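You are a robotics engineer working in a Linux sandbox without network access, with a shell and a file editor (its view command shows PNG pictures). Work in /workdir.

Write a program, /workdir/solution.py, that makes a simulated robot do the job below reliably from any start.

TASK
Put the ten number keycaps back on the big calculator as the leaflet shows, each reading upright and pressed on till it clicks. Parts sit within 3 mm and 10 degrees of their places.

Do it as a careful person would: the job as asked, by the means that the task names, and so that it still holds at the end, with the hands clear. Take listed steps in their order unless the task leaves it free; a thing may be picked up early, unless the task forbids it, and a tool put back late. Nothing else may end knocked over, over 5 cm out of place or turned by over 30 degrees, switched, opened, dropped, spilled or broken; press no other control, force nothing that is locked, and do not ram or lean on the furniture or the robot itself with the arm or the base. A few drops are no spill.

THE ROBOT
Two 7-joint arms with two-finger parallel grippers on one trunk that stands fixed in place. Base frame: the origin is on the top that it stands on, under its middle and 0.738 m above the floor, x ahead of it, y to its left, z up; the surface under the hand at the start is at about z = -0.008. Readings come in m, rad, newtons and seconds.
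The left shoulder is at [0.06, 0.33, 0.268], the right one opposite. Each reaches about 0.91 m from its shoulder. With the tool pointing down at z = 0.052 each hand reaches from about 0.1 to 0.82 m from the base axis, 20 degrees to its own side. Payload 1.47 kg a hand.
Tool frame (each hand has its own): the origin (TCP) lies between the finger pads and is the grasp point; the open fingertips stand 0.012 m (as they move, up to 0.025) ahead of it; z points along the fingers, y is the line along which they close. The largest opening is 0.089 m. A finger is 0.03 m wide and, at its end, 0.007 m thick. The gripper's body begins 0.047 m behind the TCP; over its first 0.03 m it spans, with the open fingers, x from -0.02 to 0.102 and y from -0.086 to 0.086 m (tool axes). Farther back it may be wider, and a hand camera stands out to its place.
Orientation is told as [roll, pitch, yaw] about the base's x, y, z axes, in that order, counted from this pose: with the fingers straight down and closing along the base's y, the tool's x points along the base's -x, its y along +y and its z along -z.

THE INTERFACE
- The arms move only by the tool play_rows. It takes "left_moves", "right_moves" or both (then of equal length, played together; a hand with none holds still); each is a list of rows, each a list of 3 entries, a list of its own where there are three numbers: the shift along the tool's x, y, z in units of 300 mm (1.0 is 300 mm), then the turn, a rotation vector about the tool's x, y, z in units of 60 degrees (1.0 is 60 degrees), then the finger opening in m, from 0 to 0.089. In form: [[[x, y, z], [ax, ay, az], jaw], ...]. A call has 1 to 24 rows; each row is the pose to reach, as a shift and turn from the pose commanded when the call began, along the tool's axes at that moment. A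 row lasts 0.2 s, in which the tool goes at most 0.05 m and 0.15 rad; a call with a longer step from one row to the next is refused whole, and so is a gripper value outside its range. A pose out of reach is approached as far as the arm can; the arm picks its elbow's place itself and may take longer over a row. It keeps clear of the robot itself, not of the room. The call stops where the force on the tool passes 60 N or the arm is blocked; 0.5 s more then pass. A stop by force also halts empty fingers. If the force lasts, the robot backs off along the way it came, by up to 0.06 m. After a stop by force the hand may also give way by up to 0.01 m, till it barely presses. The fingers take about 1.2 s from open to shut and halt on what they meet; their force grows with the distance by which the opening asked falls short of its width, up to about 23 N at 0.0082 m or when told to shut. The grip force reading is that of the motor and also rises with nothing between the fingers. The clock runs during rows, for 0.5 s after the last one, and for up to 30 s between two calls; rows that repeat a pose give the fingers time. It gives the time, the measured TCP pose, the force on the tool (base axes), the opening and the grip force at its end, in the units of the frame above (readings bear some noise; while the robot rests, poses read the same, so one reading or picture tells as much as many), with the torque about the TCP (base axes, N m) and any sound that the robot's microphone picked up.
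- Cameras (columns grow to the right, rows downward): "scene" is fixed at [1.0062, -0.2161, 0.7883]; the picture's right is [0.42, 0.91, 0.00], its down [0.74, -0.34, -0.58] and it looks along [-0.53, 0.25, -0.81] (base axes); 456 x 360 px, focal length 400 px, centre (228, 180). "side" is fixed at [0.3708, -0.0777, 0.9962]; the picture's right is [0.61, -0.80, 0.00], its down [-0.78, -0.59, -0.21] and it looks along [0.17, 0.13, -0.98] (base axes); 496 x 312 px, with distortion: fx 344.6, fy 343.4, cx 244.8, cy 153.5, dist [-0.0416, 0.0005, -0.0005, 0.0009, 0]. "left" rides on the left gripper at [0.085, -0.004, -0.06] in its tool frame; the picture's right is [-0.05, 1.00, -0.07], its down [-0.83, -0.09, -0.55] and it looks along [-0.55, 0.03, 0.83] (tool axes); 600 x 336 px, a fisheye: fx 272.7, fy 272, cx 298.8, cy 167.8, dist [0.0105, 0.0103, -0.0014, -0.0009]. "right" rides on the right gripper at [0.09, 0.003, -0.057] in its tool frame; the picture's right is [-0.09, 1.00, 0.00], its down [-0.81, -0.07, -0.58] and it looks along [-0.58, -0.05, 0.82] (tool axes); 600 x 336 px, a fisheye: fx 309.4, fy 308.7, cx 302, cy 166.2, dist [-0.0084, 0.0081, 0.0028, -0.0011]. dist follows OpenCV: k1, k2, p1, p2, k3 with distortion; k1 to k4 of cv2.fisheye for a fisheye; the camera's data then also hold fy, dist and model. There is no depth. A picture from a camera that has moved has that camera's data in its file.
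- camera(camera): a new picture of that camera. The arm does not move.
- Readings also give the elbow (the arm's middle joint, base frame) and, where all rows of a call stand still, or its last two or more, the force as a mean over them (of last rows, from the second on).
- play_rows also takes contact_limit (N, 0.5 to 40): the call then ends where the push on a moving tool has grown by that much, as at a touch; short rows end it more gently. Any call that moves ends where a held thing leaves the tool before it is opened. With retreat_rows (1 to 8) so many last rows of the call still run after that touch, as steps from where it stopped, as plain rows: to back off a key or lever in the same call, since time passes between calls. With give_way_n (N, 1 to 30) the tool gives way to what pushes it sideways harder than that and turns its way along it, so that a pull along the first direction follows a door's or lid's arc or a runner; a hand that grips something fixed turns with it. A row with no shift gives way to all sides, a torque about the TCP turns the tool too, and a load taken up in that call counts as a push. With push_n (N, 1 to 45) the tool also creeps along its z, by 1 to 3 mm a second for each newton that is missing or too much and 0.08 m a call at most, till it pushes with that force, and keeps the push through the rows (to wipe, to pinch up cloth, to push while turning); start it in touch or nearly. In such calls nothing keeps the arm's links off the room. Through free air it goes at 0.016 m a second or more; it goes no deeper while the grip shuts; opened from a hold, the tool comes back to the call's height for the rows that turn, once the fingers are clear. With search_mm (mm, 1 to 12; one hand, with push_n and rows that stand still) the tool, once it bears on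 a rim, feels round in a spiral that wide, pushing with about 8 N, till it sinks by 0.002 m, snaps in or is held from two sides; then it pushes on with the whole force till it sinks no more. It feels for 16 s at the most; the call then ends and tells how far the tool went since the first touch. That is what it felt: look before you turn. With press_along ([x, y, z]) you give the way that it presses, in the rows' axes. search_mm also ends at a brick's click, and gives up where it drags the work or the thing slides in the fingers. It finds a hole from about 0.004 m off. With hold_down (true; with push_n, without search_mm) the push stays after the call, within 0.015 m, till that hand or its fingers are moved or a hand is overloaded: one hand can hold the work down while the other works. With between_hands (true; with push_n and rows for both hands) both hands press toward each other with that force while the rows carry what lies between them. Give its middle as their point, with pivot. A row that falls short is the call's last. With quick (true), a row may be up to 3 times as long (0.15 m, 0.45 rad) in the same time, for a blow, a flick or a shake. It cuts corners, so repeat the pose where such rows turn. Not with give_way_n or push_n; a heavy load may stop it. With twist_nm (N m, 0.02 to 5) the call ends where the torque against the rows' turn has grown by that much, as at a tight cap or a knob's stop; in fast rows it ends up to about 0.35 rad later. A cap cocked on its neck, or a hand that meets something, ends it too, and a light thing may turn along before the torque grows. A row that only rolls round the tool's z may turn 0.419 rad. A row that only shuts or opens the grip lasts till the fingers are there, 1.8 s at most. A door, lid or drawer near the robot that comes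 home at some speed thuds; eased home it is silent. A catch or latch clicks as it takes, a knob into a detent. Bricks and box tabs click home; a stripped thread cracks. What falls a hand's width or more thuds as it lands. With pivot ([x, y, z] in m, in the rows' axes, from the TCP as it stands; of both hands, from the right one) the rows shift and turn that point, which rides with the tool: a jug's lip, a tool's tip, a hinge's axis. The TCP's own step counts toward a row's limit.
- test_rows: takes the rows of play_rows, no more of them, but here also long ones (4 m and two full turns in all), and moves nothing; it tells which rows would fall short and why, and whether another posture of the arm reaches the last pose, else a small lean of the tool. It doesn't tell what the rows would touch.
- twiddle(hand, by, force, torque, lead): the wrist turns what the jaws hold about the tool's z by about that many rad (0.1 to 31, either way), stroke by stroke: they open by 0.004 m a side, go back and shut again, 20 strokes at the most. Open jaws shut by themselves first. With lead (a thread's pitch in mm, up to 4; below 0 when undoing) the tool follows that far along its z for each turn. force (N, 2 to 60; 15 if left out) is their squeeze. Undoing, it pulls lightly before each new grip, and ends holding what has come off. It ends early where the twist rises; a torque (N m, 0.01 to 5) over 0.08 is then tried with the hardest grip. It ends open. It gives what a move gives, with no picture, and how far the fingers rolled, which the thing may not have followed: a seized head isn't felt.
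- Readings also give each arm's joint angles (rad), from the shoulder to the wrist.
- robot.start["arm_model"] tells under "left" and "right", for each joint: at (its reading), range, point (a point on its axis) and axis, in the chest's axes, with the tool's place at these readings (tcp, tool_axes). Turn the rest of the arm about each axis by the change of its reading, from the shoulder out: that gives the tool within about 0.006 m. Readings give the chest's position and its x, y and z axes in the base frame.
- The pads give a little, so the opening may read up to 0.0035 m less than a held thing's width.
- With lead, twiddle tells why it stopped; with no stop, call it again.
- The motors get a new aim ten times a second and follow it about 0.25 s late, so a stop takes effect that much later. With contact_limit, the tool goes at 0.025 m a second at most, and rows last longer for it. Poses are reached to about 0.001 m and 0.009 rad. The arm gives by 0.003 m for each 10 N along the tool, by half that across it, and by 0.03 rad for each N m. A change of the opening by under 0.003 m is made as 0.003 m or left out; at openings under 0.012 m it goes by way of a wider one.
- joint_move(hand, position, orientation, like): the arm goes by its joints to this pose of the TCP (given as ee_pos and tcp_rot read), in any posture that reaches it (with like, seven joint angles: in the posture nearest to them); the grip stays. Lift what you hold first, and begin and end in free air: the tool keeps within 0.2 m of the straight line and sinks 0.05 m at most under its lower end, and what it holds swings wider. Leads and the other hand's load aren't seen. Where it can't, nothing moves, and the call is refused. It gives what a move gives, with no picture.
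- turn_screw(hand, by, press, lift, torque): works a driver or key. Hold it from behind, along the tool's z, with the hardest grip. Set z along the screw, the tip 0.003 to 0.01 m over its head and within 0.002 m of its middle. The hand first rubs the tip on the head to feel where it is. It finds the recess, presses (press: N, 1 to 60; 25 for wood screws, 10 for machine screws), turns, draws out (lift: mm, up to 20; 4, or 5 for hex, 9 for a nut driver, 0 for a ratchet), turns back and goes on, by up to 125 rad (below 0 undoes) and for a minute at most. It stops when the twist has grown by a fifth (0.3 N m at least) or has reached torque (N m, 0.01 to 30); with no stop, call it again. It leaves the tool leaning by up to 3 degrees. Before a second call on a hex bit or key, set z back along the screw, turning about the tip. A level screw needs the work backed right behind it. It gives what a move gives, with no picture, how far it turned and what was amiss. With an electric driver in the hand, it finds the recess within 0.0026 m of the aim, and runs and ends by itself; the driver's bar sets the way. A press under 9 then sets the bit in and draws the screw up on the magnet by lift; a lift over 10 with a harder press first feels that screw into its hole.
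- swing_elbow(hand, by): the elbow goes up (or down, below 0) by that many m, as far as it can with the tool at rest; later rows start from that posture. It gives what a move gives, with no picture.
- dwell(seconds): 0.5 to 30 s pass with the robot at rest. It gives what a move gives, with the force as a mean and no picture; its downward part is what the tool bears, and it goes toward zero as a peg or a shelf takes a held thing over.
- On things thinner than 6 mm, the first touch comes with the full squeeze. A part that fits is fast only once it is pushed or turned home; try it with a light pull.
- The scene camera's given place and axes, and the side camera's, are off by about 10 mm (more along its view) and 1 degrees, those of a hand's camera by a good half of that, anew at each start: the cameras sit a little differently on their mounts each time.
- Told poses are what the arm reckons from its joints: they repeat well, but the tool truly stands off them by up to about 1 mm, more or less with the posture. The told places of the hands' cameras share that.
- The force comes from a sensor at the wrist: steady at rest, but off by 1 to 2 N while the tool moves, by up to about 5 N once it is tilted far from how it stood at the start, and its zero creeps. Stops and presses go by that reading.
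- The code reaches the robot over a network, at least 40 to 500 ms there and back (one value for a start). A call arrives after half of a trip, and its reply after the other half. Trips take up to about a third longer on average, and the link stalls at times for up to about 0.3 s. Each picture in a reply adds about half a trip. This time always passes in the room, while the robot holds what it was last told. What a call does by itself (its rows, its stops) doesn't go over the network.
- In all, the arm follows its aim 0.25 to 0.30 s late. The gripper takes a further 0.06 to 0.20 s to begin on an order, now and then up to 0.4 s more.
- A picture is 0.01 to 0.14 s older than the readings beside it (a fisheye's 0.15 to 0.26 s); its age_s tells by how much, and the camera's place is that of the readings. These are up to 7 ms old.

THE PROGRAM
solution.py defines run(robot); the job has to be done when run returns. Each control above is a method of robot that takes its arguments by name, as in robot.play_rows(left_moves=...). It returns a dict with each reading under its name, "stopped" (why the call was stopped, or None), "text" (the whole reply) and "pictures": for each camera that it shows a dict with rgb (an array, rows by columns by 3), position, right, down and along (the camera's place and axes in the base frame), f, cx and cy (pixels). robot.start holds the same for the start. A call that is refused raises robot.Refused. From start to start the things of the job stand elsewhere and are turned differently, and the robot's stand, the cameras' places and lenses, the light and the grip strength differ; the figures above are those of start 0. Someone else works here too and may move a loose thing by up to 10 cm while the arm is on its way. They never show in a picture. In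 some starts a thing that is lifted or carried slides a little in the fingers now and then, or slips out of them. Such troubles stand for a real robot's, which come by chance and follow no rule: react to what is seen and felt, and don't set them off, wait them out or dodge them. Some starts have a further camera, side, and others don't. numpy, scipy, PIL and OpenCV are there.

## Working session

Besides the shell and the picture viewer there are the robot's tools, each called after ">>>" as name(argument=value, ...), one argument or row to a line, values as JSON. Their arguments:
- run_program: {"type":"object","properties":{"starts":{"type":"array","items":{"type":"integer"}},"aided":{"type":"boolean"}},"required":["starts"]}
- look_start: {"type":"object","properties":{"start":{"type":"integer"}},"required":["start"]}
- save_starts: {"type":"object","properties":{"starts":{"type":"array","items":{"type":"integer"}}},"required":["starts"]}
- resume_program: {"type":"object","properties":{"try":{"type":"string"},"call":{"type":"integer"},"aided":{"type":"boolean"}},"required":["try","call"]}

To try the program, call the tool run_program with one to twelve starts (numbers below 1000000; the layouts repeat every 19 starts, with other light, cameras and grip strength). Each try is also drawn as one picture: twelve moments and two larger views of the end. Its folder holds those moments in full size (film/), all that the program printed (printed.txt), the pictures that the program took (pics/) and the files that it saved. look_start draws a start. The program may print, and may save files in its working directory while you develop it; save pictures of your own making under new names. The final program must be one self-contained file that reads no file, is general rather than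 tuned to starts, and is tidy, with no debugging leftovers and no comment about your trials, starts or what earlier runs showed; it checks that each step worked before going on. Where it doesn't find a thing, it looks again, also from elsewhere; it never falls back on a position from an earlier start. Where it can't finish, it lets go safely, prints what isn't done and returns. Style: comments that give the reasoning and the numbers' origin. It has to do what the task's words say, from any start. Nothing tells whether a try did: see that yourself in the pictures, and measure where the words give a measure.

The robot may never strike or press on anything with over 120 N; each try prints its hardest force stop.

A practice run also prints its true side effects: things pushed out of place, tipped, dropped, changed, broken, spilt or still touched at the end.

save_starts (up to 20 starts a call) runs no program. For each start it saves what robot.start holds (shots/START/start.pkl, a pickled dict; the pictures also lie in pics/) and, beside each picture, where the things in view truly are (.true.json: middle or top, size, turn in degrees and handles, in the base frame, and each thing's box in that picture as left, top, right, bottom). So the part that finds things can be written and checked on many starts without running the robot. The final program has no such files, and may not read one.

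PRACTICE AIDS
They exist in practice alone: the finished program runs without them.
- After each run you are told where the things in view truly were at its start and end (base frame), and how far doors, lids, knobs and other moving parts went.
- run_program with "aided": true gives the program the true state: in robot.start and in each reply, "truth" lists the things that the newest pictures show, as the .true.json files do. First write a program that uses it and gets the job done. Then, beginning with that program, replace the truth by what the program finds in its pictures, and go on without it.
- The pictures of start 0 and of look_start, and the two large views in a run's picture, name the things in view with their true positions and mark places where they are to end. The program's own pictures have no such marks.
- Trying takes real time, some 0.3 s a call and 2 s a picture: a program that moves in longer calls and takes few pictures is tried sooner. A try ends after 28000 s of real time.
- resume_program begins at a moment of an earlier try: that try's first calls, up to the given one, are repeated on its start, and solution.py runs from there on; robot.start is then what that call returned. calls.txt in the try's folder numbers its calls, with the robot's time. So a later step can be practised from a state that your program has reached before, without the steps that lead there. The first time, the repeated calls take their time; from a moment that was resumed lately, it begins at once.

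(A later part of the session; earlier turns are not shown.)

```bash
cd /workdir && sed -n 1000,1440p solution.py
```

```text
        if not shows.any():
            return []
        ground = cv2.medianBlur(np.uint8(np.where(shows, pale, np.median(pale[shows]))), 41)

        def standing_out(mask):
            # Closing wipes out the digits, opening rims, gleams and other thin things.
            body = cv2.morphologyEx(cv2.morphologyEx(pale * mask, cv2.MORPH_CLOSE, disc(7)),
                                    cv2.MORPH_OPEN, disc(7)) - ground
            return body, cv2.GaussianBlur(np.float32(body / (ground + 60.0)), (0, 0), 4)

        _, contrast = standing_out(shows)
        for cap in [cap for cap in self.caps if cap.last_view < view.number]:
            near = np.linalg.norm(points - cap.centre, axis=-1) < 0.018
            if near.sum() > 250 and shows[near].all() and contrast[near].max() < 0.15:
                self.caps.remove(cap)
        body, contrast = standing_out(shows & unhidden(self.cap_boxes()))
        spots = []
        for y, x in np.argwhere((contrast == cv2.dilate(contrast, disc(15))) & (contrast > 0.25)):
            ray = view.camera[:3, 3] - points[y, x]
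            lift = self.floor_at(points[y, x]) + 0.011 - points[y, x, 2]
            spots.append((body[y, x] * unit(ray)[2], points[y, x] + ray * lift / ray[2]))
        return spots

    def changed_spots(self, view, old_view, old_keypad):
        """Where the calculator looks different from how it looked from the same place before,
        the clearest first.  A cap on it has too nearly its colour to be found otherwise."""
        xs, ys = steps(BODY_X + 0.01, 0.001), np.arange(BODY_FRONT - 0.01, BODY_BACK, 0.001)
        points, old_points = (plane(scaled(T, self.scale), xs, ys, KEY_TOP)
                              for T in (self.keypad, old_keypad))
        (new, shows), (old, showed) = view.sample(points), old_view.sample(old_points)
        known = view.hidden_by(self.key_boxes([PLACES[d] for d in self.filled]) + self.cap_boxes())
        shows &= showed & (read(np.float32(known), view.project(points)) < 0.01)
        new, old = np.sqrt(new.min(2) + 16), np.sqrt(old.min(2) + 16)
        new *= np.median(old / new)
        # What lies within the old picture's range 2 mm round is no change.
        change = np.maximum(new - cv2.dilate(old, disc(5)), cv2.erode(old, disc(5)) - new)
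        share = cv2.GaussianBlur(np.float32(np.clip(change - 0.7, 0, 1) * shows), (0, 0), 6)
        peaks = np.argwhere((share == cv2.dilate(share, disc(31))) & (share > 0.05))
        return [points[y, x] for y, x in sorted(peaks, key=lambda at: -share[tuple(at)])]


# ---------------------------------------------------------------- getting about

OPEN = 0.034                # leaves 7 mm to each side of a cap, and the camera a view of it
TIP = tip_ahead(0.02)
ALOFT = 0.38                # a hand this high clears the leaflet by a hand's width
# Hand pitches for looking, the preferred one first.  The camera leans by about 0.58 rad.
FROM_ABOVE, FROM_ASIDE = (0.58, 0.35, 0.85), (0, -0.25, 0.25, 1.0)
CLOSE, HIGH = (0.16, 0.19, 0.23, 0.28), (0.42, 0.47, 0.36, 0.53)


class Hands:
    """Moves the two arms among the things on the desk, one arm at a time."""

    def __init__(self, arms, desk):
        self.arms, self.desk = arms, desk

    def park(self, arm):
        """Out to its own side and higher than anything on the desk."""
        poses = [pose(pointing_down(arm.mirror * yaw), [0.22, arm.mirror * y, ALOFT])
                 for y in (0.68, 0.6) for yaw in (2.6, -0.5)]
        for T, q in zip(poses, arm.postures(poses)[0]):
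            arm.parked = arm.parked or self.transfer(arm, T, q)

    def travel(self, arm, T, q):
        for other in self.arms:
            if other is not arm:
                self.park(other)
        return self.transfer(arm, T, q)

    def transfer(self, arm, T, q):
        """Straight up, across and straight down."""
        is_over = self.cross(arm, T, q)
        # Far out the hand can't rise over the leaflet; then it is drawn in on the way.
        for end in (T, arm.tool):
            if not is_over:
                place = arm.shoulder[:2] + 0.42 * unit((end[:3, 3] - arm.shoulder)[:2])
                stop = pose(end[:3, :3], [*place, ALOFT])
                is_over = (self.cross(arm, stop, arm.postures([stop])[0][0])
                           and self.cross(arm, T, q))
        return is_over and (arm.is_at(T) or self.descend(arm, T))

    def cross(self, arm, T, q):
        """Go up, and by the joints to some height over T.  A joint move sees nothing of the
        room and may stray from the way foreseen here, so it gets a wide margin."""
        boxes = self.desk.obstacles()
        for height in (0.13, 0.2, 0.28, 0.33, ALOFT, 0.45):
            ends = [raised(arm.tool, height), raised(T, height)]
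            (here, there), costs = arm.solve(ends, [arm.joints, q])
            if np.isinf(costs[1]) or arm.room_on_way(here, there, boxes) < 0.035:
                continue
            if not arm.is_at(ends[0]) and not arm.follow(ends[:1]):
                self.draw_away(arm)
            if arm.room_on_way(arm.joints, there, boxes) > 0.03 and arm.jump(ends[1], there):
                return True
        return False

    def draw_away(self, arm):
        """The shoulders stand out over their columns, so a hand close to one can't rise."""
        for foot in self.desk.feet:
            away = (arm.tool - foot)[:3, 3] * [1, 1, 0]
            way = [shifted(arm.tool, by * (unit(away) + UP / 2)) for by in (0.015, 0.03)]
            room = clearance(placed(way, hand_points(arm.opening)), self.desk.obstacles())
            if np.linalg.norm(away) < 0.25 and room.min() > 0.003:
                arm.follow(way, contact_limit=6)

    def descend(self, arm, T):
        """Go down gently, and up again if something has been put in the way."""
        above = arm.aim
        if arm.follow([T], contact_limit=6):
            return True
        self.desk.in_doubt |= arm.has_touched()
        arm.follow([above])
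        return False

    def lift(self, arm, unloaded):
        """Raise what the fingers hold by a little.  True if it is as light as a free cap."""
        start = arm.aim
        # At rest the force is steady to 0.5 N; tipping up the calculator takes about 3 N.
        if arm.shift(UP * 0.005, contact_limit=4) and unloaded[2] - arm.force[2] < 1.2:
            return self.holds_cap(arm)
        arm.follow([start], step=0.003)
        return False

    def carry(self, arm, goal, q, grasp):
        """Take the held cap to the goal, or as much above it as the way needs.  The way is as
        low as it can be, so that a cap that slips out doesn't fall far."""
        points = np.vstack([hand_points(arm.opening),
                            apply(np.linalg.inv(grasp), CAP_MARKS[:, 0] * self.desk.scale)])
        start = arm.aim
        # Turning all joints evenly leads round the shoulder and keeps the wrist in its range.
        way = arm.forward(np.linspace(arm.joints, q, 61))[0]
        way[:, :3, 3] += np.linspace(start[:3, 3] - way[0, :3, 3], goal[:3, 3] - way[-1, :3, 3], 61)
        way[0], way[-1] = start, goal
        boxes = self.desk.obstacles()
        for height in np.arange(max(start[2, 3], goal[2, 3]), 0.36, 0.004):
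            way[:, 2, 3] = height
            room = clearance(placed(way, points), boxes, 0.01)
            if room.min() > 0.005:
                return arm.follow(way[::6], step=0.025) and self.holds_cap(arm)
        return False

    def holds_cap(self, arm):
        # A cap is 13 mm high and 29 from corner to corner; the pads may read 3.5 mm less.
        return arm.jaw == 0 and 0.009 < arm.opening / self.desk.scale < 0.029

    def view(self, point, pitches, distances, seen=(), arms=None):
        """A picture of the point from a side not yet seen, or None if no hand gets there."""
        boxes, options = self.desk.obstacles(), []
        choices = grid(np.arange(12) * np.pi / 6, range(len(pitches)), range(len(distances)))
        for arm in arms or self.arms:
            poses = np.array([pose(pointing_down(yaw, pitches[int(p)]), point)
                              @ pose(position=-apply(arm.mount, [0, 0, distances[int(d)]]))
                              for yaw, p, d in choices])
            rays = (poses @ arm.mount)[:, :3, 3] - point
            q, cost = arm.postures(poses)
            cost += choices[:, 1:] @ [1.5, 1] + arm.parked + 0.1 * np.abs(q - arm.joints).max(1)
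            for view in seen:
                cost += 6 * np.exp(5 * (unit(rays) @ unit(view.camera[:3, 3] - point) - 1))
            if self.desk.leaflet is not None:
                sight = point + np.linspace(0.15, 1, 24)[:, None] * rays[:, None]
                cost[clearance(sight, boxes, 0.01) < 0.005] += 8
            cost[self.room_from_above(poses, arm.opening, boxes) < 0.015] = np.inf
            options += [(cost[i] + 2 * rank, arm, poses[i], q[i])
                        for rank, i in enumerate(np.argsort(cost)[:16:4])]
        for cost, arm, T, q in sorted(options, key=lambda option: option[0]):
            if np.isfinite(cost) and self.travel(arm, T, q):
                return arm.look()
        return None

    @staticmethod
    def room_from_above(poses, opening, boxes):
        """The hand's least gap at each pose and on the way straight down to it."""
        points = placed(poses, hand_points(opening))
        return np.min([clearance(points + UP * up, boxes, 0.02) for up in (0, 0.03, 0.06)], axis=0)


# ---------------------------------------------------------------- choosing a grasp

# `grasp` is the tool's pose in the cap's axes and `goal` its pose when it lets go.  `kind`
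# names similar plans, so that those that went wrong are not chosen again at once.
Plan = namedtuple("Plan", "cost kind arm grasp opening q_pick goal q_goal to_stem")

# The fingers must reach the cap's upright skirt, 5.4 mm under its top, or it creeps out.  If
# they reach over 10.8 mm down, their steps land on the neighbouring keys.
GRASP_DEPTH = 0.009
HOVER = np.array([0, 0, -0.04, 0, 0, 0])
CAP_INSIDE = grid(*[np.linspace(-0.93, 0.93, 9) * half for half in CAP_HALF])
CAP_EDGES = edges_of(CAP_CORNERS, 0.0007)[:, 0]
NOTCH = np.pi / 12          # the steps in which the hand's lean is chosen


def grasp_of(side, pitch, slide, reach):
    """Closing across the cap's y (even sides) or x, leaning by the pitch, with the fingers
    slid along their width and their tips `reach` past the cap's middle."""
    return pose(pointing_down(side * np.pi / 2, pitch)) @ pose(position=(slide, 0, reach - TIP))


def tightness(room):
    """The cost of a gap; things are located to about a millimetre."""
    return np.where(room < -0.0005, np.inf, 6 * np.exp(-np.maximum(room, -0.001) / 0.0012))


def rate_hold(grasps, scale):
    """The cost of how little of the cap, and of its skirt, lies between the pads."""
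    inside = placed(np.linalg.inv(grasps), CAP_INSIDE * scale)
    covered = (np.abs(inside[..., 0]) < 0.014) & (inside[..., 2] < TIP)
    skirt = covered[:, CAP_INSIDE[:, 2] < SKIRT - CAP_HALF[2]].mean(1)
    return np.where(covered.mean(1) < 0.2, np.inf, 7 * np.exp(-skirt / 0.12))


def rate_room(desk, cap, grasps):
    """For each grasp the cost of the room that the fingers have, and the opening to use."""
    x, y, z = np.moveaxis(placed(np.linalg.inv(grasps), CAP_EDGES * desk.scale), -1, 0)
    widths = 2 * (np.abs(y) * (np.abs(x) < 0.016) * (z < TIP + 0.001)).max(1)
    obstacles, poses = desk.obstacles(without=cap), cap.pose @ grasps

    def room(openings, backs=(0,), boxes=obstacles):
        gaps = []
        for side in (1, -1):
            finger = np.vstack([finger_points(0.02, side) - [0, 0, back] for back in backs])
            points = placed(poses, finger[finger[:, 2] > -0.02])
            points += side * (openings[:, None, None] - 0.02) / 2 * poses[:, None, :3, 1]
            gaps.append(clearance(points, boxes, 0.008))
        return np.minimum(*gaps)

    openings = np.array([np.maximum(OPEN, widths + 0.009), widths + 0.007, widths + 0.003])
    # No key may lie between the pads, or they take hold of the calculator if the cap gives way.
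    shut = np.min([room(widths)] + [room(share * widths, boxes=desk.key_boxes())
                                    for share in (0.4, 0.75)], axis=0)
    costs = np.array([tightness(np.minimum(shut, room(opening, [0, 0.007, 0.016]))) + extra
                      for opening, extra in zip(openings, (0, 0.3, 2.5))])
    return np.c_[costs.min(0), np.choose(costs.argmin(0), openings)]


def rate_poses(desk, arm, poses):
    """Postures for hovering over these tool poses, and the cost of that and of going down."""
    hovers = np.array([nudged(T, HOVER) for T in poses])
    q, cost = arm.postures(hovers)
    cost = np.maximum(cost, arm.solve(poses, q)[1])
    body = np.concatenate([placed(poses, BODY_POINTS)]
                          + [placed(hovers, BODY_POINTS) + UP * up for up in (0, 0.04)], 1)
    return q, cost + tightness(clearance(body, desk.obstacles(), 0.03) / 4 - 0.001)


def rate_seat(desk, arm, digit):
    """Tool poses at a digit's place, one for each side, with their postures and costs."""
    poses = [desk.seat(digit) @ grasp_of(side, 0, 0, -0.005) for side in range(4)]
    return poses, *rate_poses(desk, arm, poses)


def plans_to_stem(desk, arms, cap):
    """Ways to take an upright cap straight to its stem."""
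    reach = GRASP_DEPTH - CAP_HALF[2]
    choices = grid(range(4), steps(0.006, 0.003))
    grasps = np.array([grasp_of(side, 0, slide, reach) for side, slide in choices])
    costs, openings = rate_room(desk, cap, grasps).T
    costs += rate_hold(grasps, desk.scale)
    goals = desk.seat(cap.digit) @ grasps
    column, row = PLACES[cap.digit]
    for arm in arms:
        q_pick, pick_costs = rate_poses(desk, arm, cap.pose @ grasps)
        q_goal, goal_costs = rate_poses(desk, arm, goals)
        for i, (side, slide) in enumerate(choices):
            # The fingers had better go down beside other caps than beside working keys.
            beside = [(column + k, row) if side % 2 else (column, row + k) for k in (1, -1)]
            cost = (costs[i] + pick_costs[i] + goal_costs[i] + (slide / 0.005) ** 2
                    + 0.8 * any(key in FIXED_KEYS for key in beside)
                    + 0.2 * np.abs(q_goal[i] - q_pick[i]).max())
            yield Plan(cost, (arm.side, side), arm, grasps[i], openings[i], q_pick[i], goals[i],
                       q_goal[i], True)


def free_spot(desk, arms, cap, seat_costs):
    """A point nearby with flat floor all round it, far from tall things, and in easy reach both
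    of the nearer arm and of one that gets to the cap's stem."""
    points = cap.centre + grid(steps(0.3, 0.012), steps(0.3, 0.012), [0])
    points[:, 2] = [desk.floor_at(point) for point in points]
    ring = np.array([(r * np.cos(a), r * np.sin(a), 0.002) for r, a
                     in grid(np.arange(0.002, 0.04, 0.004), np.arange(10) * np.pi / 5)])
    cost = 10 * np.linalg.norm(points - cap.centre, axis=1)
    boxes = desk.obstacles(without=cap)
    cost += 20 * in_batches(lambda some: clearance(some[:, None] + ring, boxes, 0.001) < 0, points)
    cost += 20 * (points[:, 2] > desk.table + 0.01)
    tall = desk.robot_boxes() + desk.leaflet_boxes()
    cost -= 30 * clearance(points[:, None] + UP * 0.06, tall, 0.13)
    out = np.array([np.linalg.norm((points - arm.shoulder)[:, :2], axis=1) for arm in arms])
    awkward = 40 * np.maximum(0, np.abs(out - 0.43) - 0.2)
    cost += np.choose(out.argmin(0), awkward) + (awkward + seat_costs[:, None]).min(0)
    # Bare table is only sure to be there close to the things that stand on it.
    from_things = np.minimum(np.linalg.norm(points - cap.centre, axis=1),
                             np.linalg.norm(points - desk.keypad[:3, 3], axis=1) - 0.12)
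    cost += (points[:, 2] == desk.table) * np.where(from_things < 0.07, 1, 20)
    return points[cost.argmin()]


def square_grasps(cap):
    """Grasps across two sides of the cap, leaning any way: their kinds, poses and costs."""
    choices = grid(range(4), np.arange(-11, 13), steps(0.016, 0.004),
                   [-0.005, -0.0025, 0, 0.002, 0.004, 0.007])
    grasps = np.array([grasp_of(side, NOTCH * lean, *shift) for side, lean, *shift in choices])
    holds = in_batches(lambda some: rate_hold(some, cap.scale), grasps)
    return choices[:, :2], grasps, holds + 30 * np.abs(choices[:, 2])


def rough_grasps(cap):
    """The same for grasps from above on whatever part of a wedged cap sticks out."""
    found = []
    for kind in grid(range(24), [-2, 0, 2], [-2, 0, 2]):
        R = cap.pose[:3, :3].T @ turn("ZYX", NOTCH * kind) @ FINGERS_DOWN
        points = CAP_EDGES * cap.scale @ R
        for slide in steps(0.012, 0.006):
            _, y, z = points[np.abs(points[:, 0] - slide) < 0.014].T
            for tip in z.min() + np.array([0.004, 0.006, 0.009, 0.012, 0.015]):
                middle = (y[z < tip].min() + y[z < tip].max()) / 2
                # It is squeezed out if it widens at the fingertips, and twists unless its
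                # faces are parallel to the pads.
                widening = (np.ptp(y[z < tip + 0.001]) - np.ptp(y[z < tip - 0.002])) / 0.003
                cost = 5 + 8 * widening + 15 * (1 - np.abs(R[:, 1]).max())
                found.append((kind, pose(R, R @ [slide, middle, tip - TIP]), cost))
    return map(np.array, zip(*found))


def plans_to_floor(desk, arms, cap, kinds, grasps, costs):
    """Ways to lay a cap down in the open, face up or at least nearer to it.  The hand leans
    one way to take it and another way to lay it down, which turns it by the difference."""
    usable = ((cap.pose @ grasps)[:, 2, 2] < -0.45) & np.isfinite(costs)
    kinds, grasps = kinds[usable], grasps[usable]
    room_costs, openings = in_batches(lambda some: rate_room(desk, cap, some), grasps).T
    costs = costs[usable] + room_costs
    corners = placed(np.linalg.inv(grasps), CAP_CORNERS * desk.scale)
    fingers = finger_points(0.02, 1)

    # For each tilt at which the cap may be let go, in notches, the cost of the work then left.
    # It topples onto its bottom from up to 56 degrees, and onto a side from 34 either way.
    left_to_do = {0: 4, 1: 5, 2: 6.5, 3: 8.5, 5: 12, 6: 11, 7: 12, 8: 14, 11: 19, 12: 18}
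    digit = 5 if cap.digit is None else cap.digit           # the middle one stands in for any
    seat_costs = np.array([rate_seat(desk, arm, digit)[2].min() for arm in arms])
    costs += seat_costs.min()
    spot, yaws = free_spot(desk, arms, cap, seat_costs), np.arange(12) * np.pi / 6
    if np.linalg.norm((spot - cap.centre)[:2]) < 0.03 and not cap.is_upright:
        # It lies in the open already, so only turning it over is of any use.
        tilt = np.arccos(np.clip(cap.pose[2, 2], -1, 1)) / NOTCH
        left_to_do = {end: cost for end, cost in left_to_do.items() if end < max(1, tilt - 2.5)}
    best = {}
    for lean in range(-4, 5):
        up = pointing_down(0, NOTCH * lean)[2]
        tilts = np.arccos(np.clip(grasps[:, 2, :3] @ up, -1, 1)) / NOTCH
        # A finger's corner may reach the floor first; the cap then drops the rest.
        drop = np.maximum(0, (corners @ up).min(1) - (fingers @ up).min())
        for i in np.flatnonzero(np.isfinite(costs) & (drop < 0.008)):
            cost = costs[i] + 500 * drop[i] + left_to_do.get(round(tilts[i]), np.inf)
            key = (*kinds[i], lean)
            if cost < best.get(key, (np.inf,))[0]:
                best[key] = (cost, i, lean, (corners[i] @ up).min() - drop[i])
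    best = sorted(best.values())[:400]
    for arm in arms if best else ():
        layings = {lean: rate_poses(desk, arm, [level(*spot + UP * 0.012, yaw)
                                                @ grasp_of(0, NOTCH * lean, 0, 0) for yaw in yaws])
                   for lean in range(-4, 5)}
        picks = rate_poses(desk, arm, [cap.pose @ grasps[entry[1]] for entry in best])
        for (cost, i, lean, lowest), q_pick, pick_cost in zip(best, *picks):
            q_goal, goal_costs = layings[lean]
            goal_costs = goal_costs + 0.4 * np.abs(q_goal - q_pick).max(1)
            k = goal_costs.argmin()
            R = pointing_down(yaws[k], NOTCH * lean)
            goal = pose(R, spot - np.r_[(R @ corners[i].mean(0))[:2], lowest])
            leaning = 2 + (cap.pose @ grasps[i])[2, 2] + R[2, 2]
            yield Plan(cost + pick_cost + goal_costs[k] + 2 * leaning, (arm.side, *kinds[i]), arm,
                       grasps[i], openings[i], q_pick, goal, q_goal[k], False)


def choose_plan(desk, arms, cap, tried):
    """The cheapest plan, or None.  Each sort is only worked out if it could be the cheapest."""
    def price(plan):
        return plan.cost + 3 * tried[plan.kind] + 0.7 * tried[plan.arm.side, plan.to_stem]

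    plans = []
    if cap.is_upright and cap.digit is not None:
        plans += plans_to_stem(desk, arms, cap)
    for least, grasps in ((4.5, square_grasps), (14, rough_grasps)):
        if min(map(price, plans), default=np.inf) > least:
            plans += plans_to_floor(desk, arms, cap, *grasps(cap))
    return min((plan for plan in plans if np.isfinite(plan.cost)), key=price, default=None)


# ---------------------------------------------------------------- the job

class Job:
    def __init__(self, robot):
        self.link = Link(robot)
        self.arms = [Arm(self.link, side) for side in ("left", "right")]
        self.desk = Desk(self.arms)
        self.hands = Hands(self.arms, self.desk)
        self.expected = len(PLACES)     # caps to account for, less those searched for in vain
        self.high_views = []            # the latest views of the desk from high up
        self.references = []            # views of the calculator as it was, with its pose then

    # ------------------------------------------------------------ finding things

    def map_desk(self):
        """Find the calculator and the leaflet from a safe height, then calibrate the cameras."""
        desk = self.desk
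        for arm in self.arms:
            arm.jaw = OPEN
            arm.follow([raised(arm.tool, ALOFT)])
        first_views = [View(picture) for picture in self.link.robot.start["pictures"].values()]
        matches = [match_keypad(view, level(0.42, 0, desk.table, 0), 0.45, steps(np.pi, 0.1), 0.004)
                   for view in first_views]
        matches.sort(key=lambda match: -match[0])
        self.high_views.append(self.find_keypad([T[:3, 3] for _, T in matches]))
        self.locate_leaflet(first_views)
        if desk.leaflet is None:
            raise Failed("the leaflet was not found, so the hands can't go down safely")
        desk.scale = np.mean([self.calibrate_camera(arm) for arm in self.arms])
        self.locate_leaflet([])
        desk.update_trays(self.high_views)

    def locate_leaflet(self, other_views):
        """Add views from high up until they show the leaflet's stand, the tallest obstacle."""
        desk = self.desk
        for x in (0, -0.2, 0.2, -0.1, 0.1):
            view = self.hands.view(apply(desk.keypad, [x, 0.15, 0]), FROM_ABOVE, (0.53, 0.47))
            self.high_views += [view] if view else []
            found = find_leaflet(other_views + self.high_views, desk.keypad)
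            if found is not None:
                desk.leaflet = found
                return

    def find_keypad(self, points):
        """Look down on the likely points, then all over the table.  Returns the view."""
        desk = self.desk
        # With its caps on, the keypad looks much the same after half a turn, but being pushed
        # aside doesn't turn it that far.
        yaw, swing = (yaw_of(desk.keypad), np.pi / 2) if desk.filled else (0, np.pi)
        for point in [*points, *grid([0.3, 0.55], [0, 0.3, -0.3], [desk.table])]:
            for _ in range(2):
                view = self.hands.view(point, FROM_ABOVE, (0.46, 0.5))
                if not view:
                    break
                _, T = match_keypad(view, level(*point, yaw), 0.25, steps(swing, 0.1), 0.004,
```

```bash
cd /workdir && sed -n 1440,1874p solution.py
```

```text
                _, T = match_keypad(view, level(*point, yaw), 0.25, steps(swing, 0.1), 0.004,
                                    1 + steps(0.05, 0.05), desk.filled)
                score, T = match_keypad(view, T, 0.015, steps(0.06, 0.02), 0.003,
                                        1 + steps(0.06, 0.02), desk.filled)
                point = T[:3, 3]
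                # The keypad scores about 0.8 from above, other things up to 0.45.
                if score > 0.58:
                    desk.keypad = level(*point, yaw_of(T))
                    return view
        raise Failed("the calculator was not found")

    def calibrate_camera(self, arm):
        """Views that differ in side, distance and aim tell the camera's error from the
        keypad's pose.  Returns the keypad's scale."""
        desk = self.desk
        shots = [(FROM_ABOVE, 0.4, 0, 0.04), (FROM_ABOVE, 0.22, 0, -0.02),
                 (FROM_ASIDE, 0.18, 0.03, -0.02), (FROM_ASIDE, 0.18, -0.03, -0.02),
                 (FROM_ASIDE, 0.18, 0, -0.02), (FROM_ASIDE, 0.3, 0, -0.02)]
        for _ in range(4):
            views = []
            for pitches, distance, x, y in shots:
                seen = views[-2:] if pitches is FROM_ASIDE else []
                view = self.hands.view(apply(desk.keypad, [x, y, KEY_TOP]), pitches,
                                       (distance, distance + 0.04), seen, [arm])
                views += [view] if view else []
            if len(views) > 3:
                keypad, scale, share = calibrate(arm, views, desk.keypad, 0.01)
                if share > 0.6:
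                    desk.keypad, desk.scale, desk.table = keypad, scale, keypad[2, 3]
                if share > 0.6 and self.feel_height(arm):
                    keypad[2, 3] = desk.table = arm.table
                    desk.keypad, desk.scale, _ = calibrate(arm, views, keypad, 1e-5)
                    if self.track_keypad(arm.look()):
                        self.high_views.append(views[0])
                        self.references = ([(views[1], desk.keypad)] + self.references
                                           + [(views[0], desk.keypad)])
                        return desk.scale
            # If the calculator was moved between the views, none of them is of any use.
            arm.camera_error = np.zeros(6)
            self.high_views = [self.find_keypad([desk.keypad[:3, 3]])]
        raise Failed(f"the {arm.side} camera could not be calibrated on the keypad")

    def go_over(self, digit, handicaps):
        """Bring the handiest arm over a digit's place, pointing down.  `handicaps` names the
        arms to choose from, each with an extra cost."""
        options = [(cost + arm.parked + handicaps[arm], arm, T, q) for arm in handicaps
                   for T, q, cost in zip(*rate_seat(self.desk, arm, digit))]
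        for cost, arm, T, q in sorted(options, key=lambda option: option[0]):
            if np.isfinite(cost) and self.hands.travel(arm, nudged(T, HOVER), q):
                return arm
        raise Failed("the keypad is out of reach")

    def touch_place(self, arm, digit, height):
        """With the shut fingertips, feel for something at about this height over the table at
        a digit's place.  Returns how much higher it is, or None if nothing is there."""
        desk = self.desk
        goal = apply(desk.keypad, desk.scale * (key_centre(*PLACES[digit]) + UP * height))
        goal[2] += tip_ahead(0)
        arm.set_jaw(0)
        if arm.follow([pose(arm.aim[:3, :3], goal + UP * 0.008)], contact_limit=4):
            if not arm.touch(-UP * 0.013):
                return None
        return arm.tool[2, 3] - goal[2]

    def feel_height(self, arm):
        """Pictures leave heights in doubt by 1 to 2 mm, so touch the middle stem."""
        hover, arm.table = self.go_over(5, {arm: 0}).aim, self.desk.table
        if not self.track_keypad(arm.look()):
            return False
        higher = self.touch_place(arm, 5, STEM_TOP)
        arm.follow([hover], step=0.015)
        arm.set_jaw(OPEN)
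        if higher is None or abs(higher) > 0.004:
            return False
        arm.table += higher
        return True

    def track_keypad(self, view):
        """Fit the keypad to one view.  Seen from the hand that is about to work on it, this
        also cancels that arm's own error.  False if it isn't where it was."""
        desk = self.desk
        before = level(*desk.keypad[:2, 3], view.arm.table, yaw_of(desk.keypad))

        def moved(x):
            return before @ level(x[0], x[1], 0, x[2])

        step, share = fit_edges([view], keypad_marks(desk.filled),
                                lambda x: scaled(moved(x), desk.scale), np.zeros(3),
                                [0.004, 0.004, 0.05], (6, 4, 2, 2),
                                desk.key_boxes() + desk.display_boxes())
        # About 0.9 of the marks find an edge where it fits, 0.2 where it doesn't.
        if share < 0.56:
            desk.in_doubt = True
            return False
        desk.keypad = moved(step)
        return True

    def map_again(self):
        """Find the large things anew after one of them has been moved."""
        desk = self.desk
        for _ in range(3):
            self.high_views = [self.find_keypad([desk.keypad[:3, 3]])]
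            self.track_keypad(self.high_views[0])
            self.locate_leaflet([])
            desk.update_trays(self.high_views)
            view = self.hands.view(desk.keypad[:3, 3], FROM_ABOVE, (0.25, 0.3))
            if view and self.track_keypad(view):
                desk.in_doubt = False
                return
        raise Failed("the calculator has moved and was not found again")

    def caps_missing(self):
        return max(0, self.expected - len(self.desk.caps) - len(self.desk.filled))

    def take_stock(self, near=()):
        """Look round, first near the given points, until all ten caps are accounted for."""
        desk, visited = self.desk, []
        around = [(-0.27, 0), (0.27, 0), (0, 0), (-0.3, -0.2), (0.3, -0.2), (0, -0.2),
                  (-0.45, 0.15), (0.45, 0.15)]
        places = [*near, *(tray[0][:3, 3] for tray in desk.trays),
                  *(apply(desk.keypad, [x, y, 0]) for x, y in around)]
        for x, y, _ in places:
            place = np.array([max(x, 0.15), y, desk.table])
            if self.caps_missing() and clearance(place[None], [desk.case_box()]) < 0.02:
                self.search_calculator()
            if not self.caps_missing():
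                return
            view = self.hands.view(place, FROM_ABOVE, HIGH)
            if not view:
                continue
            self.high_views = self.high_views[-5:] + [view]
            desk.update_trays(self.high_views)
            misses = 0
            while misses < 3:
                spots = [(paleness, point) for paleness, point in desk.pale_spots(view)
                         if np.linalg.norm(point - place) < 0.28 and paleness > 45
                         and all(np.linalg.norm(point - old) > 0.007 for old in visited)]
                if not spots or not self.caps_missing():
                    break
                visited.append(max(spots, key=lambda spot: spot[0])[1])
                misses += not self.inspect_spot(visited[-1])
        self.expected -= self.caps_missing()

    def search_calculator(self):
        """Look for a cap that has fallen onto the calculator."""
        desk = self.desk
        for old_view, old_keypad in self.references:
            arm, T = old_view.arm, desk.keypad @ np.linalg.inv(old_keypad) @ old_view.tool
            if not self.hands.travel(arm, T, arm.postures([T])[0][0]):
                continue
            view = arm.look()
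            if not self.track_keypad(view):
                self.map_again()
                continue
            for point in desk.changed_spots(view, old_view, old_keypad)[:2]:
                point[2] = desk.floor_at(point) + 0.009
                if self.identify(point, self.hands.view(point, FROM_ABOVE, CLOSE) or view):
                    return

    def inspect_spot(self, point):
        """Look closely at a pale spot, or at the nearest one if it has been moved meanwhile."""
        for _ in range(2):
            view = self.hands.view(point, FROM_ABOVE, CLOSE)
            spots = [spot for _, spot in self.desk.pale_spots(view)] if view else []
            away = [np.linalg.norm(spot - point) for spot in spots]
            if min(away, default=1) > 0.12:
                break
            point = spots[np.argmin(away)]
            if min(away) < 0.03:
                return self.identify(point, view)
        return None

    def identify(self, point, view_from_above):
        """Work out what lies at the point and how, and note it if it is a loose cap."""
        desk, views = self.desk, [view_from_above]
        flat = level(*point[:2], desk.floor_at(point) + CAP_HALF[2] * desk.scale, 0)
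        cap = find_face_up(views[0], flat, desk.scale, 0.01, set(PLACES) - set(desk.filled))

        def look_from_aside():
            view = self.hands.view(point, FROM_ASIDE, CLOSE, views)
            views.extend([view] if view else [])

        # The second view tells where along the first one's line of sight the cap is.
        look_from_aside()
        ray = unit(views[0].camera[:3, 3] - cap.centre)
        poses = [shifted(cap.pose, ray * up) for up in np.arange(-0.006, 0.018, 0.001)]
        support = edge_support(views, CAP_MARKS, scaled(np.array(poses), desk.scale))
        cap = Cap(poses[support.argmax()], desk.scale, views).refined(FREE)
        solid = desk.key_boxes() + [desk.case_box()] + desk.cap_boxes()
        if not (cap.is_upright and cap.scores.max() > 0.88 and cap.support > 0.5):
            look_from_aside()
            look_from_aside()
            cap = max(Cap(cap.pose, desk.scale, views).refined(FREE),
                      find_any_pose(views, point, desk.scale, solid),
                      key=lambda cap: cap.merit + 100 * clearance(cap.centre[None], solid, 0.003))
        # True fits have a support of about 0.65.  Keys lend their edges to false ones.
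        from_keys = clearance(cap.centre[None], desk.key_boxes())
        if cap.support < 0.42 or cap.merit < (0.55 if from_keys < 0.015 else 0.42):
            return None
        if cap.digit in desk.filled or (cap.is_upright and cap.digit is None):
            return None
        if clearance(cap.centre[None], solid) < 0.001:
            return None
        if cap.is_upright:
            cap.pose = level(*cap.centre, yaw_of(cap.pose))
        desk.caps = [old for old in desk.caps if old.digit is None or old.digit != cap.digit]
        desk.caps.append(cap)
        views.clear()               # pictures are large, and these have done their work
        return cap

    def forget(self, cap):
        self.desk.caps = [other for other in self.desk.caps if other is not cap]

    # ------------------------------------------------------------ handling a cap

    def pick(self, cap, plan, view):
        """Check from right above that the cap is still there, and close the fingers on it."""
        desk, arm = self.desk, plan.arm
        seen = Cap(cap.pose, desk.scale, [view]).refined(SLIDING if cap.is_upright else SHIFTING)
        moved = difference(cap.pose, seen.pose)
        if seen.support < 0.33 or np.linalg.norm(moved[:3]) > 0.003 or abs(moved[5]) > 0.1:
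            return False
        grip = seen.pose @ plan.grasp
        ahead = grip[:3, 2]
        arm.jaw = plan.opening
        depth = TIP - apply(np.linalg.inv(plan.grasp), CAP_CORNERS * desk.scale)[:, 2].min()
        if not arm.follow([shifted(grip, -ahead * (depth + 0.003))], contact_limit=6):
            return False
        # Where there is room, the floor beside the cap tells its height better than pictures.
        floor = desk.floor_at(cap.centre)
        low = pose(grip[:3, :3], [*grip[:2, 3], floor + TIP + 0.002])
        room = clearance(apply(low, hand_points(plan.opening)), desk.obstacles(without=cap))
        tips_up = 2 * CAP_HALF[2] * desk.scale - depth
        if plan.to_stem and abs(grip[2, 3] - TIP - tips_up - floor) < 0.005 and room > 0.001:
            arm.touch(ahead * (depth + tips_up + 0.011))
            height = arm.tool[2, 3] - tip_ahead(plan.opening) + tips_up + TIP
            if abs(height - grip[2, 3]) > 0.0045:
                return False
            grip[2, 3] = height
        arm.follow([grip], step=0.003, contact_limit=4)
        if np.linalg.norm((arm.tool - grip)[:3, 3]) > 0.002:
            return False
        arm.grip()
        return self.hands.holds_cap(arm)

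    def let_go(self, arm, opening):
        """Open just as far as there is room, and back off along the fingers."""
        arm.set_jaw(opening)
        arm.follow([nudged(arm.aim, HOVER)], step=0.01)
        arm.set_jaw(OPEN)

    def lay_down(self, arm, goal, q, grasp, opening=OPEN):
        if not self.hands.carry(arm, shifted(goal, UP * 0.006), q, grasp):
            return False
        if arm.follow([shifted(goal, UP * 0.004)], contact_limit=4):
            arm.touch(-UP * 0.008)
        self.let_go(arm, opening)
        return True

    def put_on_stem(self, digit, plan, view_when_taken):
        """Slide the held cap onto its stem and let go.  False if it is not on."""
        desk, arm = self.desk, plan.arm
        taken = find_held(view_when_taken, plan.grasp, digit, desk.scale)
        if taken is None or np.linalg.norm(difference(plan.grasp, taken)[:3]) > 0.004:
            return False
        if not self.hands.carry(arm, shifted(plan.goal, UP * 0.02), plan.q_goal, plan.grasp):
            return False
        # Cap and stems are measured in one picture, so the camera's error drops out.
        view = arm.look()
        held = find_held(view, plan.grasp, digit, desk.scale)
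        # If it has slid on the way, one camera can't tell in which direction: take it anew.
        if held is None or np.linalg.norm(difference(taken, held)[:3]) > 0.0012:
            return False
        view.valid[view.outline(apply(arm.tool @ np.linalg.inv(held), CAP_CORNERS * 1.08))] = 0
        if not self.track_keypad(view):
            return False
        self.link.heard.clear()
        seat = desk.seat(digit) @ held
        on_stem = CLICK_TRAVEL + SOCKET_DEPTH

        def sunk():
            return seat[2, 3] + on_stem - arm.tool[2, 3]

        # The socket's mouth catches the stem from 2 mm off; beyond that, try to either side.
        for aside in (0, 0.003, -0.003):
            above = shifted(seat, aside * seat[:3, 0] + UP * (on_stem + 0.004))
            if not arm.follow([above], contact_limit=5) or not self.hands.holds_cap(arm):
                break
            # It stops 1.5 mm short of the loose seat: the fingers stay high between the keys.
            rest = arm.force
            arm.touch(-UP * (0.004 + SOCKET_DEPTH - 0.0015), 6)
            if sunk() < 0.0035:
                arm.push_down(0.002, 10, rest, lambda: sunk() > 0.0035)
            if not self.hands.holds_cap(arm):
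                break
            if sunk() > 0.0025:
                self.let_go(arm, arm.opening + 0.0025)
                return True
            arm.follow([above], step=0.006)
        arm.shift(UP * 0.01)
        return False

    def sits_on_stem(self, cap, digit):
        off = np.abs(difference(self.desk.seat(digit), cap.pose))
        return cap.digit == digit and (off < [0.002, 0.002, 0.0055, 0.15, 0.15, 0.15]).all()

    def shows_on_stem(self, view, digit):
        """One view can't tell nearer from higher, so the cap is only sought along its stem."""
        loose = shifted(self.desk.seat(digit), UP * CLICK_TRAVEL)
        return self.sits_on_stem(Cap(loose, self.desk.scale, [view]).refined(SINKING), digit)

    def press(self, arm, digit):
        """See from above that the cap sits on its stem, and push it home with the fingertips."""
        hover, view = arm.aim, arm.look()
        if not self.track_keypad(view) or not self.shows_on_stem(view, digit):
            return False
        rest = arm.force
        higher = self.touch_place(arm, digit, KEY_TOP)
        is_on = higher is not None and higher < SOCKET_DEPTH - 0.0005
        if is_on:
            # A push fit takes up to 42 N; the robot stops itself at 60.
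            arm.push_down(0.003, 48, rest, self.has_clicked)
        arm.follow([hover], step=0.015)
        arm.jaw = OPEN
        if is_on and not self.has_clicked():
            # A cap that was already level with the other keys has no click left to give, but
            # neither has any other key that was slid under the fingers.
            return higher < CLICK_TRAVEL / 3 and self.track_keypad(arm.look())
        return is_on

    def has_clicked(self):
        return "snap" in str(self.link.heard)

    def move_cap(self, cap, plan):
        """Carry out a plan, ending with the hand empty.  True if the cap is on its stem."""
        arm = plan.arm
        if not self.hands.travel(arm, nudged(cap.pose @ plan.grasp, HOVER), plan.q_pick):
            return False
        view, unloaded = arm.look(), arm.force
        picked = self.pick(cap, plan, view)
        self.forget(cap)
        if picked:
            view, origin = arm.look(), (arm.tool, arm.joints)
            picked = self.hands.lift(arm, unloaded)
        if picked:
            if not plan.to_stem:
                self.lay_down(arm, plan.goal, plan.q_goal, plan.grasp)
            elif self.put_on_stem(cap.digit, plan, view):
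                return True
            if self.hands.holds_cap(arm):
                self.lay_down(arm, *origin, plan.grasp, plan.opening)
        if arm.jaw == 0 or not picked:
            self.let_go(arm, plan.opening)
        return False

    def fit(self, digit):
        """Get one cap clicked on, whatever happens to it on the way.  True if it is."""
        desk, tried, last_seen = self.desk, Counter(), []
        for _ in range(16):
            if desk.in_doubt:
                self.map_again()
            self.take_stock(last_seen)
            # A cap whose digit is hidden has to be turned over to be read.
            caps = [cap for cap in desk.caps if cap.digit in (digit, None)]
            for cap in sorted(caps, key=lambda cap: -cap.scores[digit]):
                if self.sits_on_stem(cap, digit) and tried["press"] < 3:
                    self.forget(cap)
                    self.link.heard.clear()
                    arm = self.go_over(digit, {arm: 8 * tried[arm] for arm in self.arms})
                    on_stem = True
                    break
                plan = choose_plan(desk, self.arms, cap, tried)
                if plan:
                    tried.update([plan.kind, (plan.arm.side, plan.to_stem)])
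                    arm, on_stem = plan.arm, self.move_cap(cap, plan)
                    break
            else:
                # Either it isn't found or it can't be taken as it seems to lie: look afresh.
                tried["look"] += 1
                if tried["look"] > 2:
                    break
                desk.caps = [cap for cap in desk.caps if cap not in caps]
                self.expected, last_seen = len(PLACES), [cap.centre for cap in caps]
                continue
            if on_stem:
                if self.press(arm, digit):
                    return True
                tried.update(["press", arm])
            last_seen = [apply(arm.tool, [0, 0, TIP - HOVER[2]]), cap.centre]
        return False

    def check_keys(self):
        """Read the fitted keys once more.  Any that no view shows upright counts as not done."""
        desk, views, seen = self.desk, [], set()
        for aim in 2 * desk.filled:
            if aim in seen:
                continue
            view = self.hands.view(desk.seat(aim)[:3, 3], FROM_ABOVE, CLOSE[1:], views[-2:])
            if view and self.track_keypad(view):
                views.append(view)
                seen |= {digit for digit in desk.filled if self.shows_on_stem(view, digit)}
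            else:
                self.map_again()
        desk.filled = [digit for digit in desk.filled if digit in seen]

    def left_to_do(self):
        return [digit for digit in PLACES if digit not in self.desk.filled]

    def do(self):
        self.map_desk()
        # A cap that was given up gets a second turn, when the others are out of the way.
        for _ in range(2):
            for digit in self.left_to_do():
                if self.fit(digit):
                    self.desk.filled.append(digit)
            self.check_keys()
            if not self.left_to_do():
                break


def run(robot):
    job = Job(robot)
    try:
        job.do()
    except (Failed, robot.Refused) as error:
        print(f"Stopped: {error}.")
    for arm in job.arms:
        if job.hands.holds_cap(arm):
            arm.touch(-UP * 0.2)
            job.let_go(arm, arm.opening + 0.004)
        job.hands.park(arm)
    if job.left_to_do():
        print("Not done: these keycaps are not on:", *job.left_to_do())
    else:
        print("All ten keycaps are on.")
```

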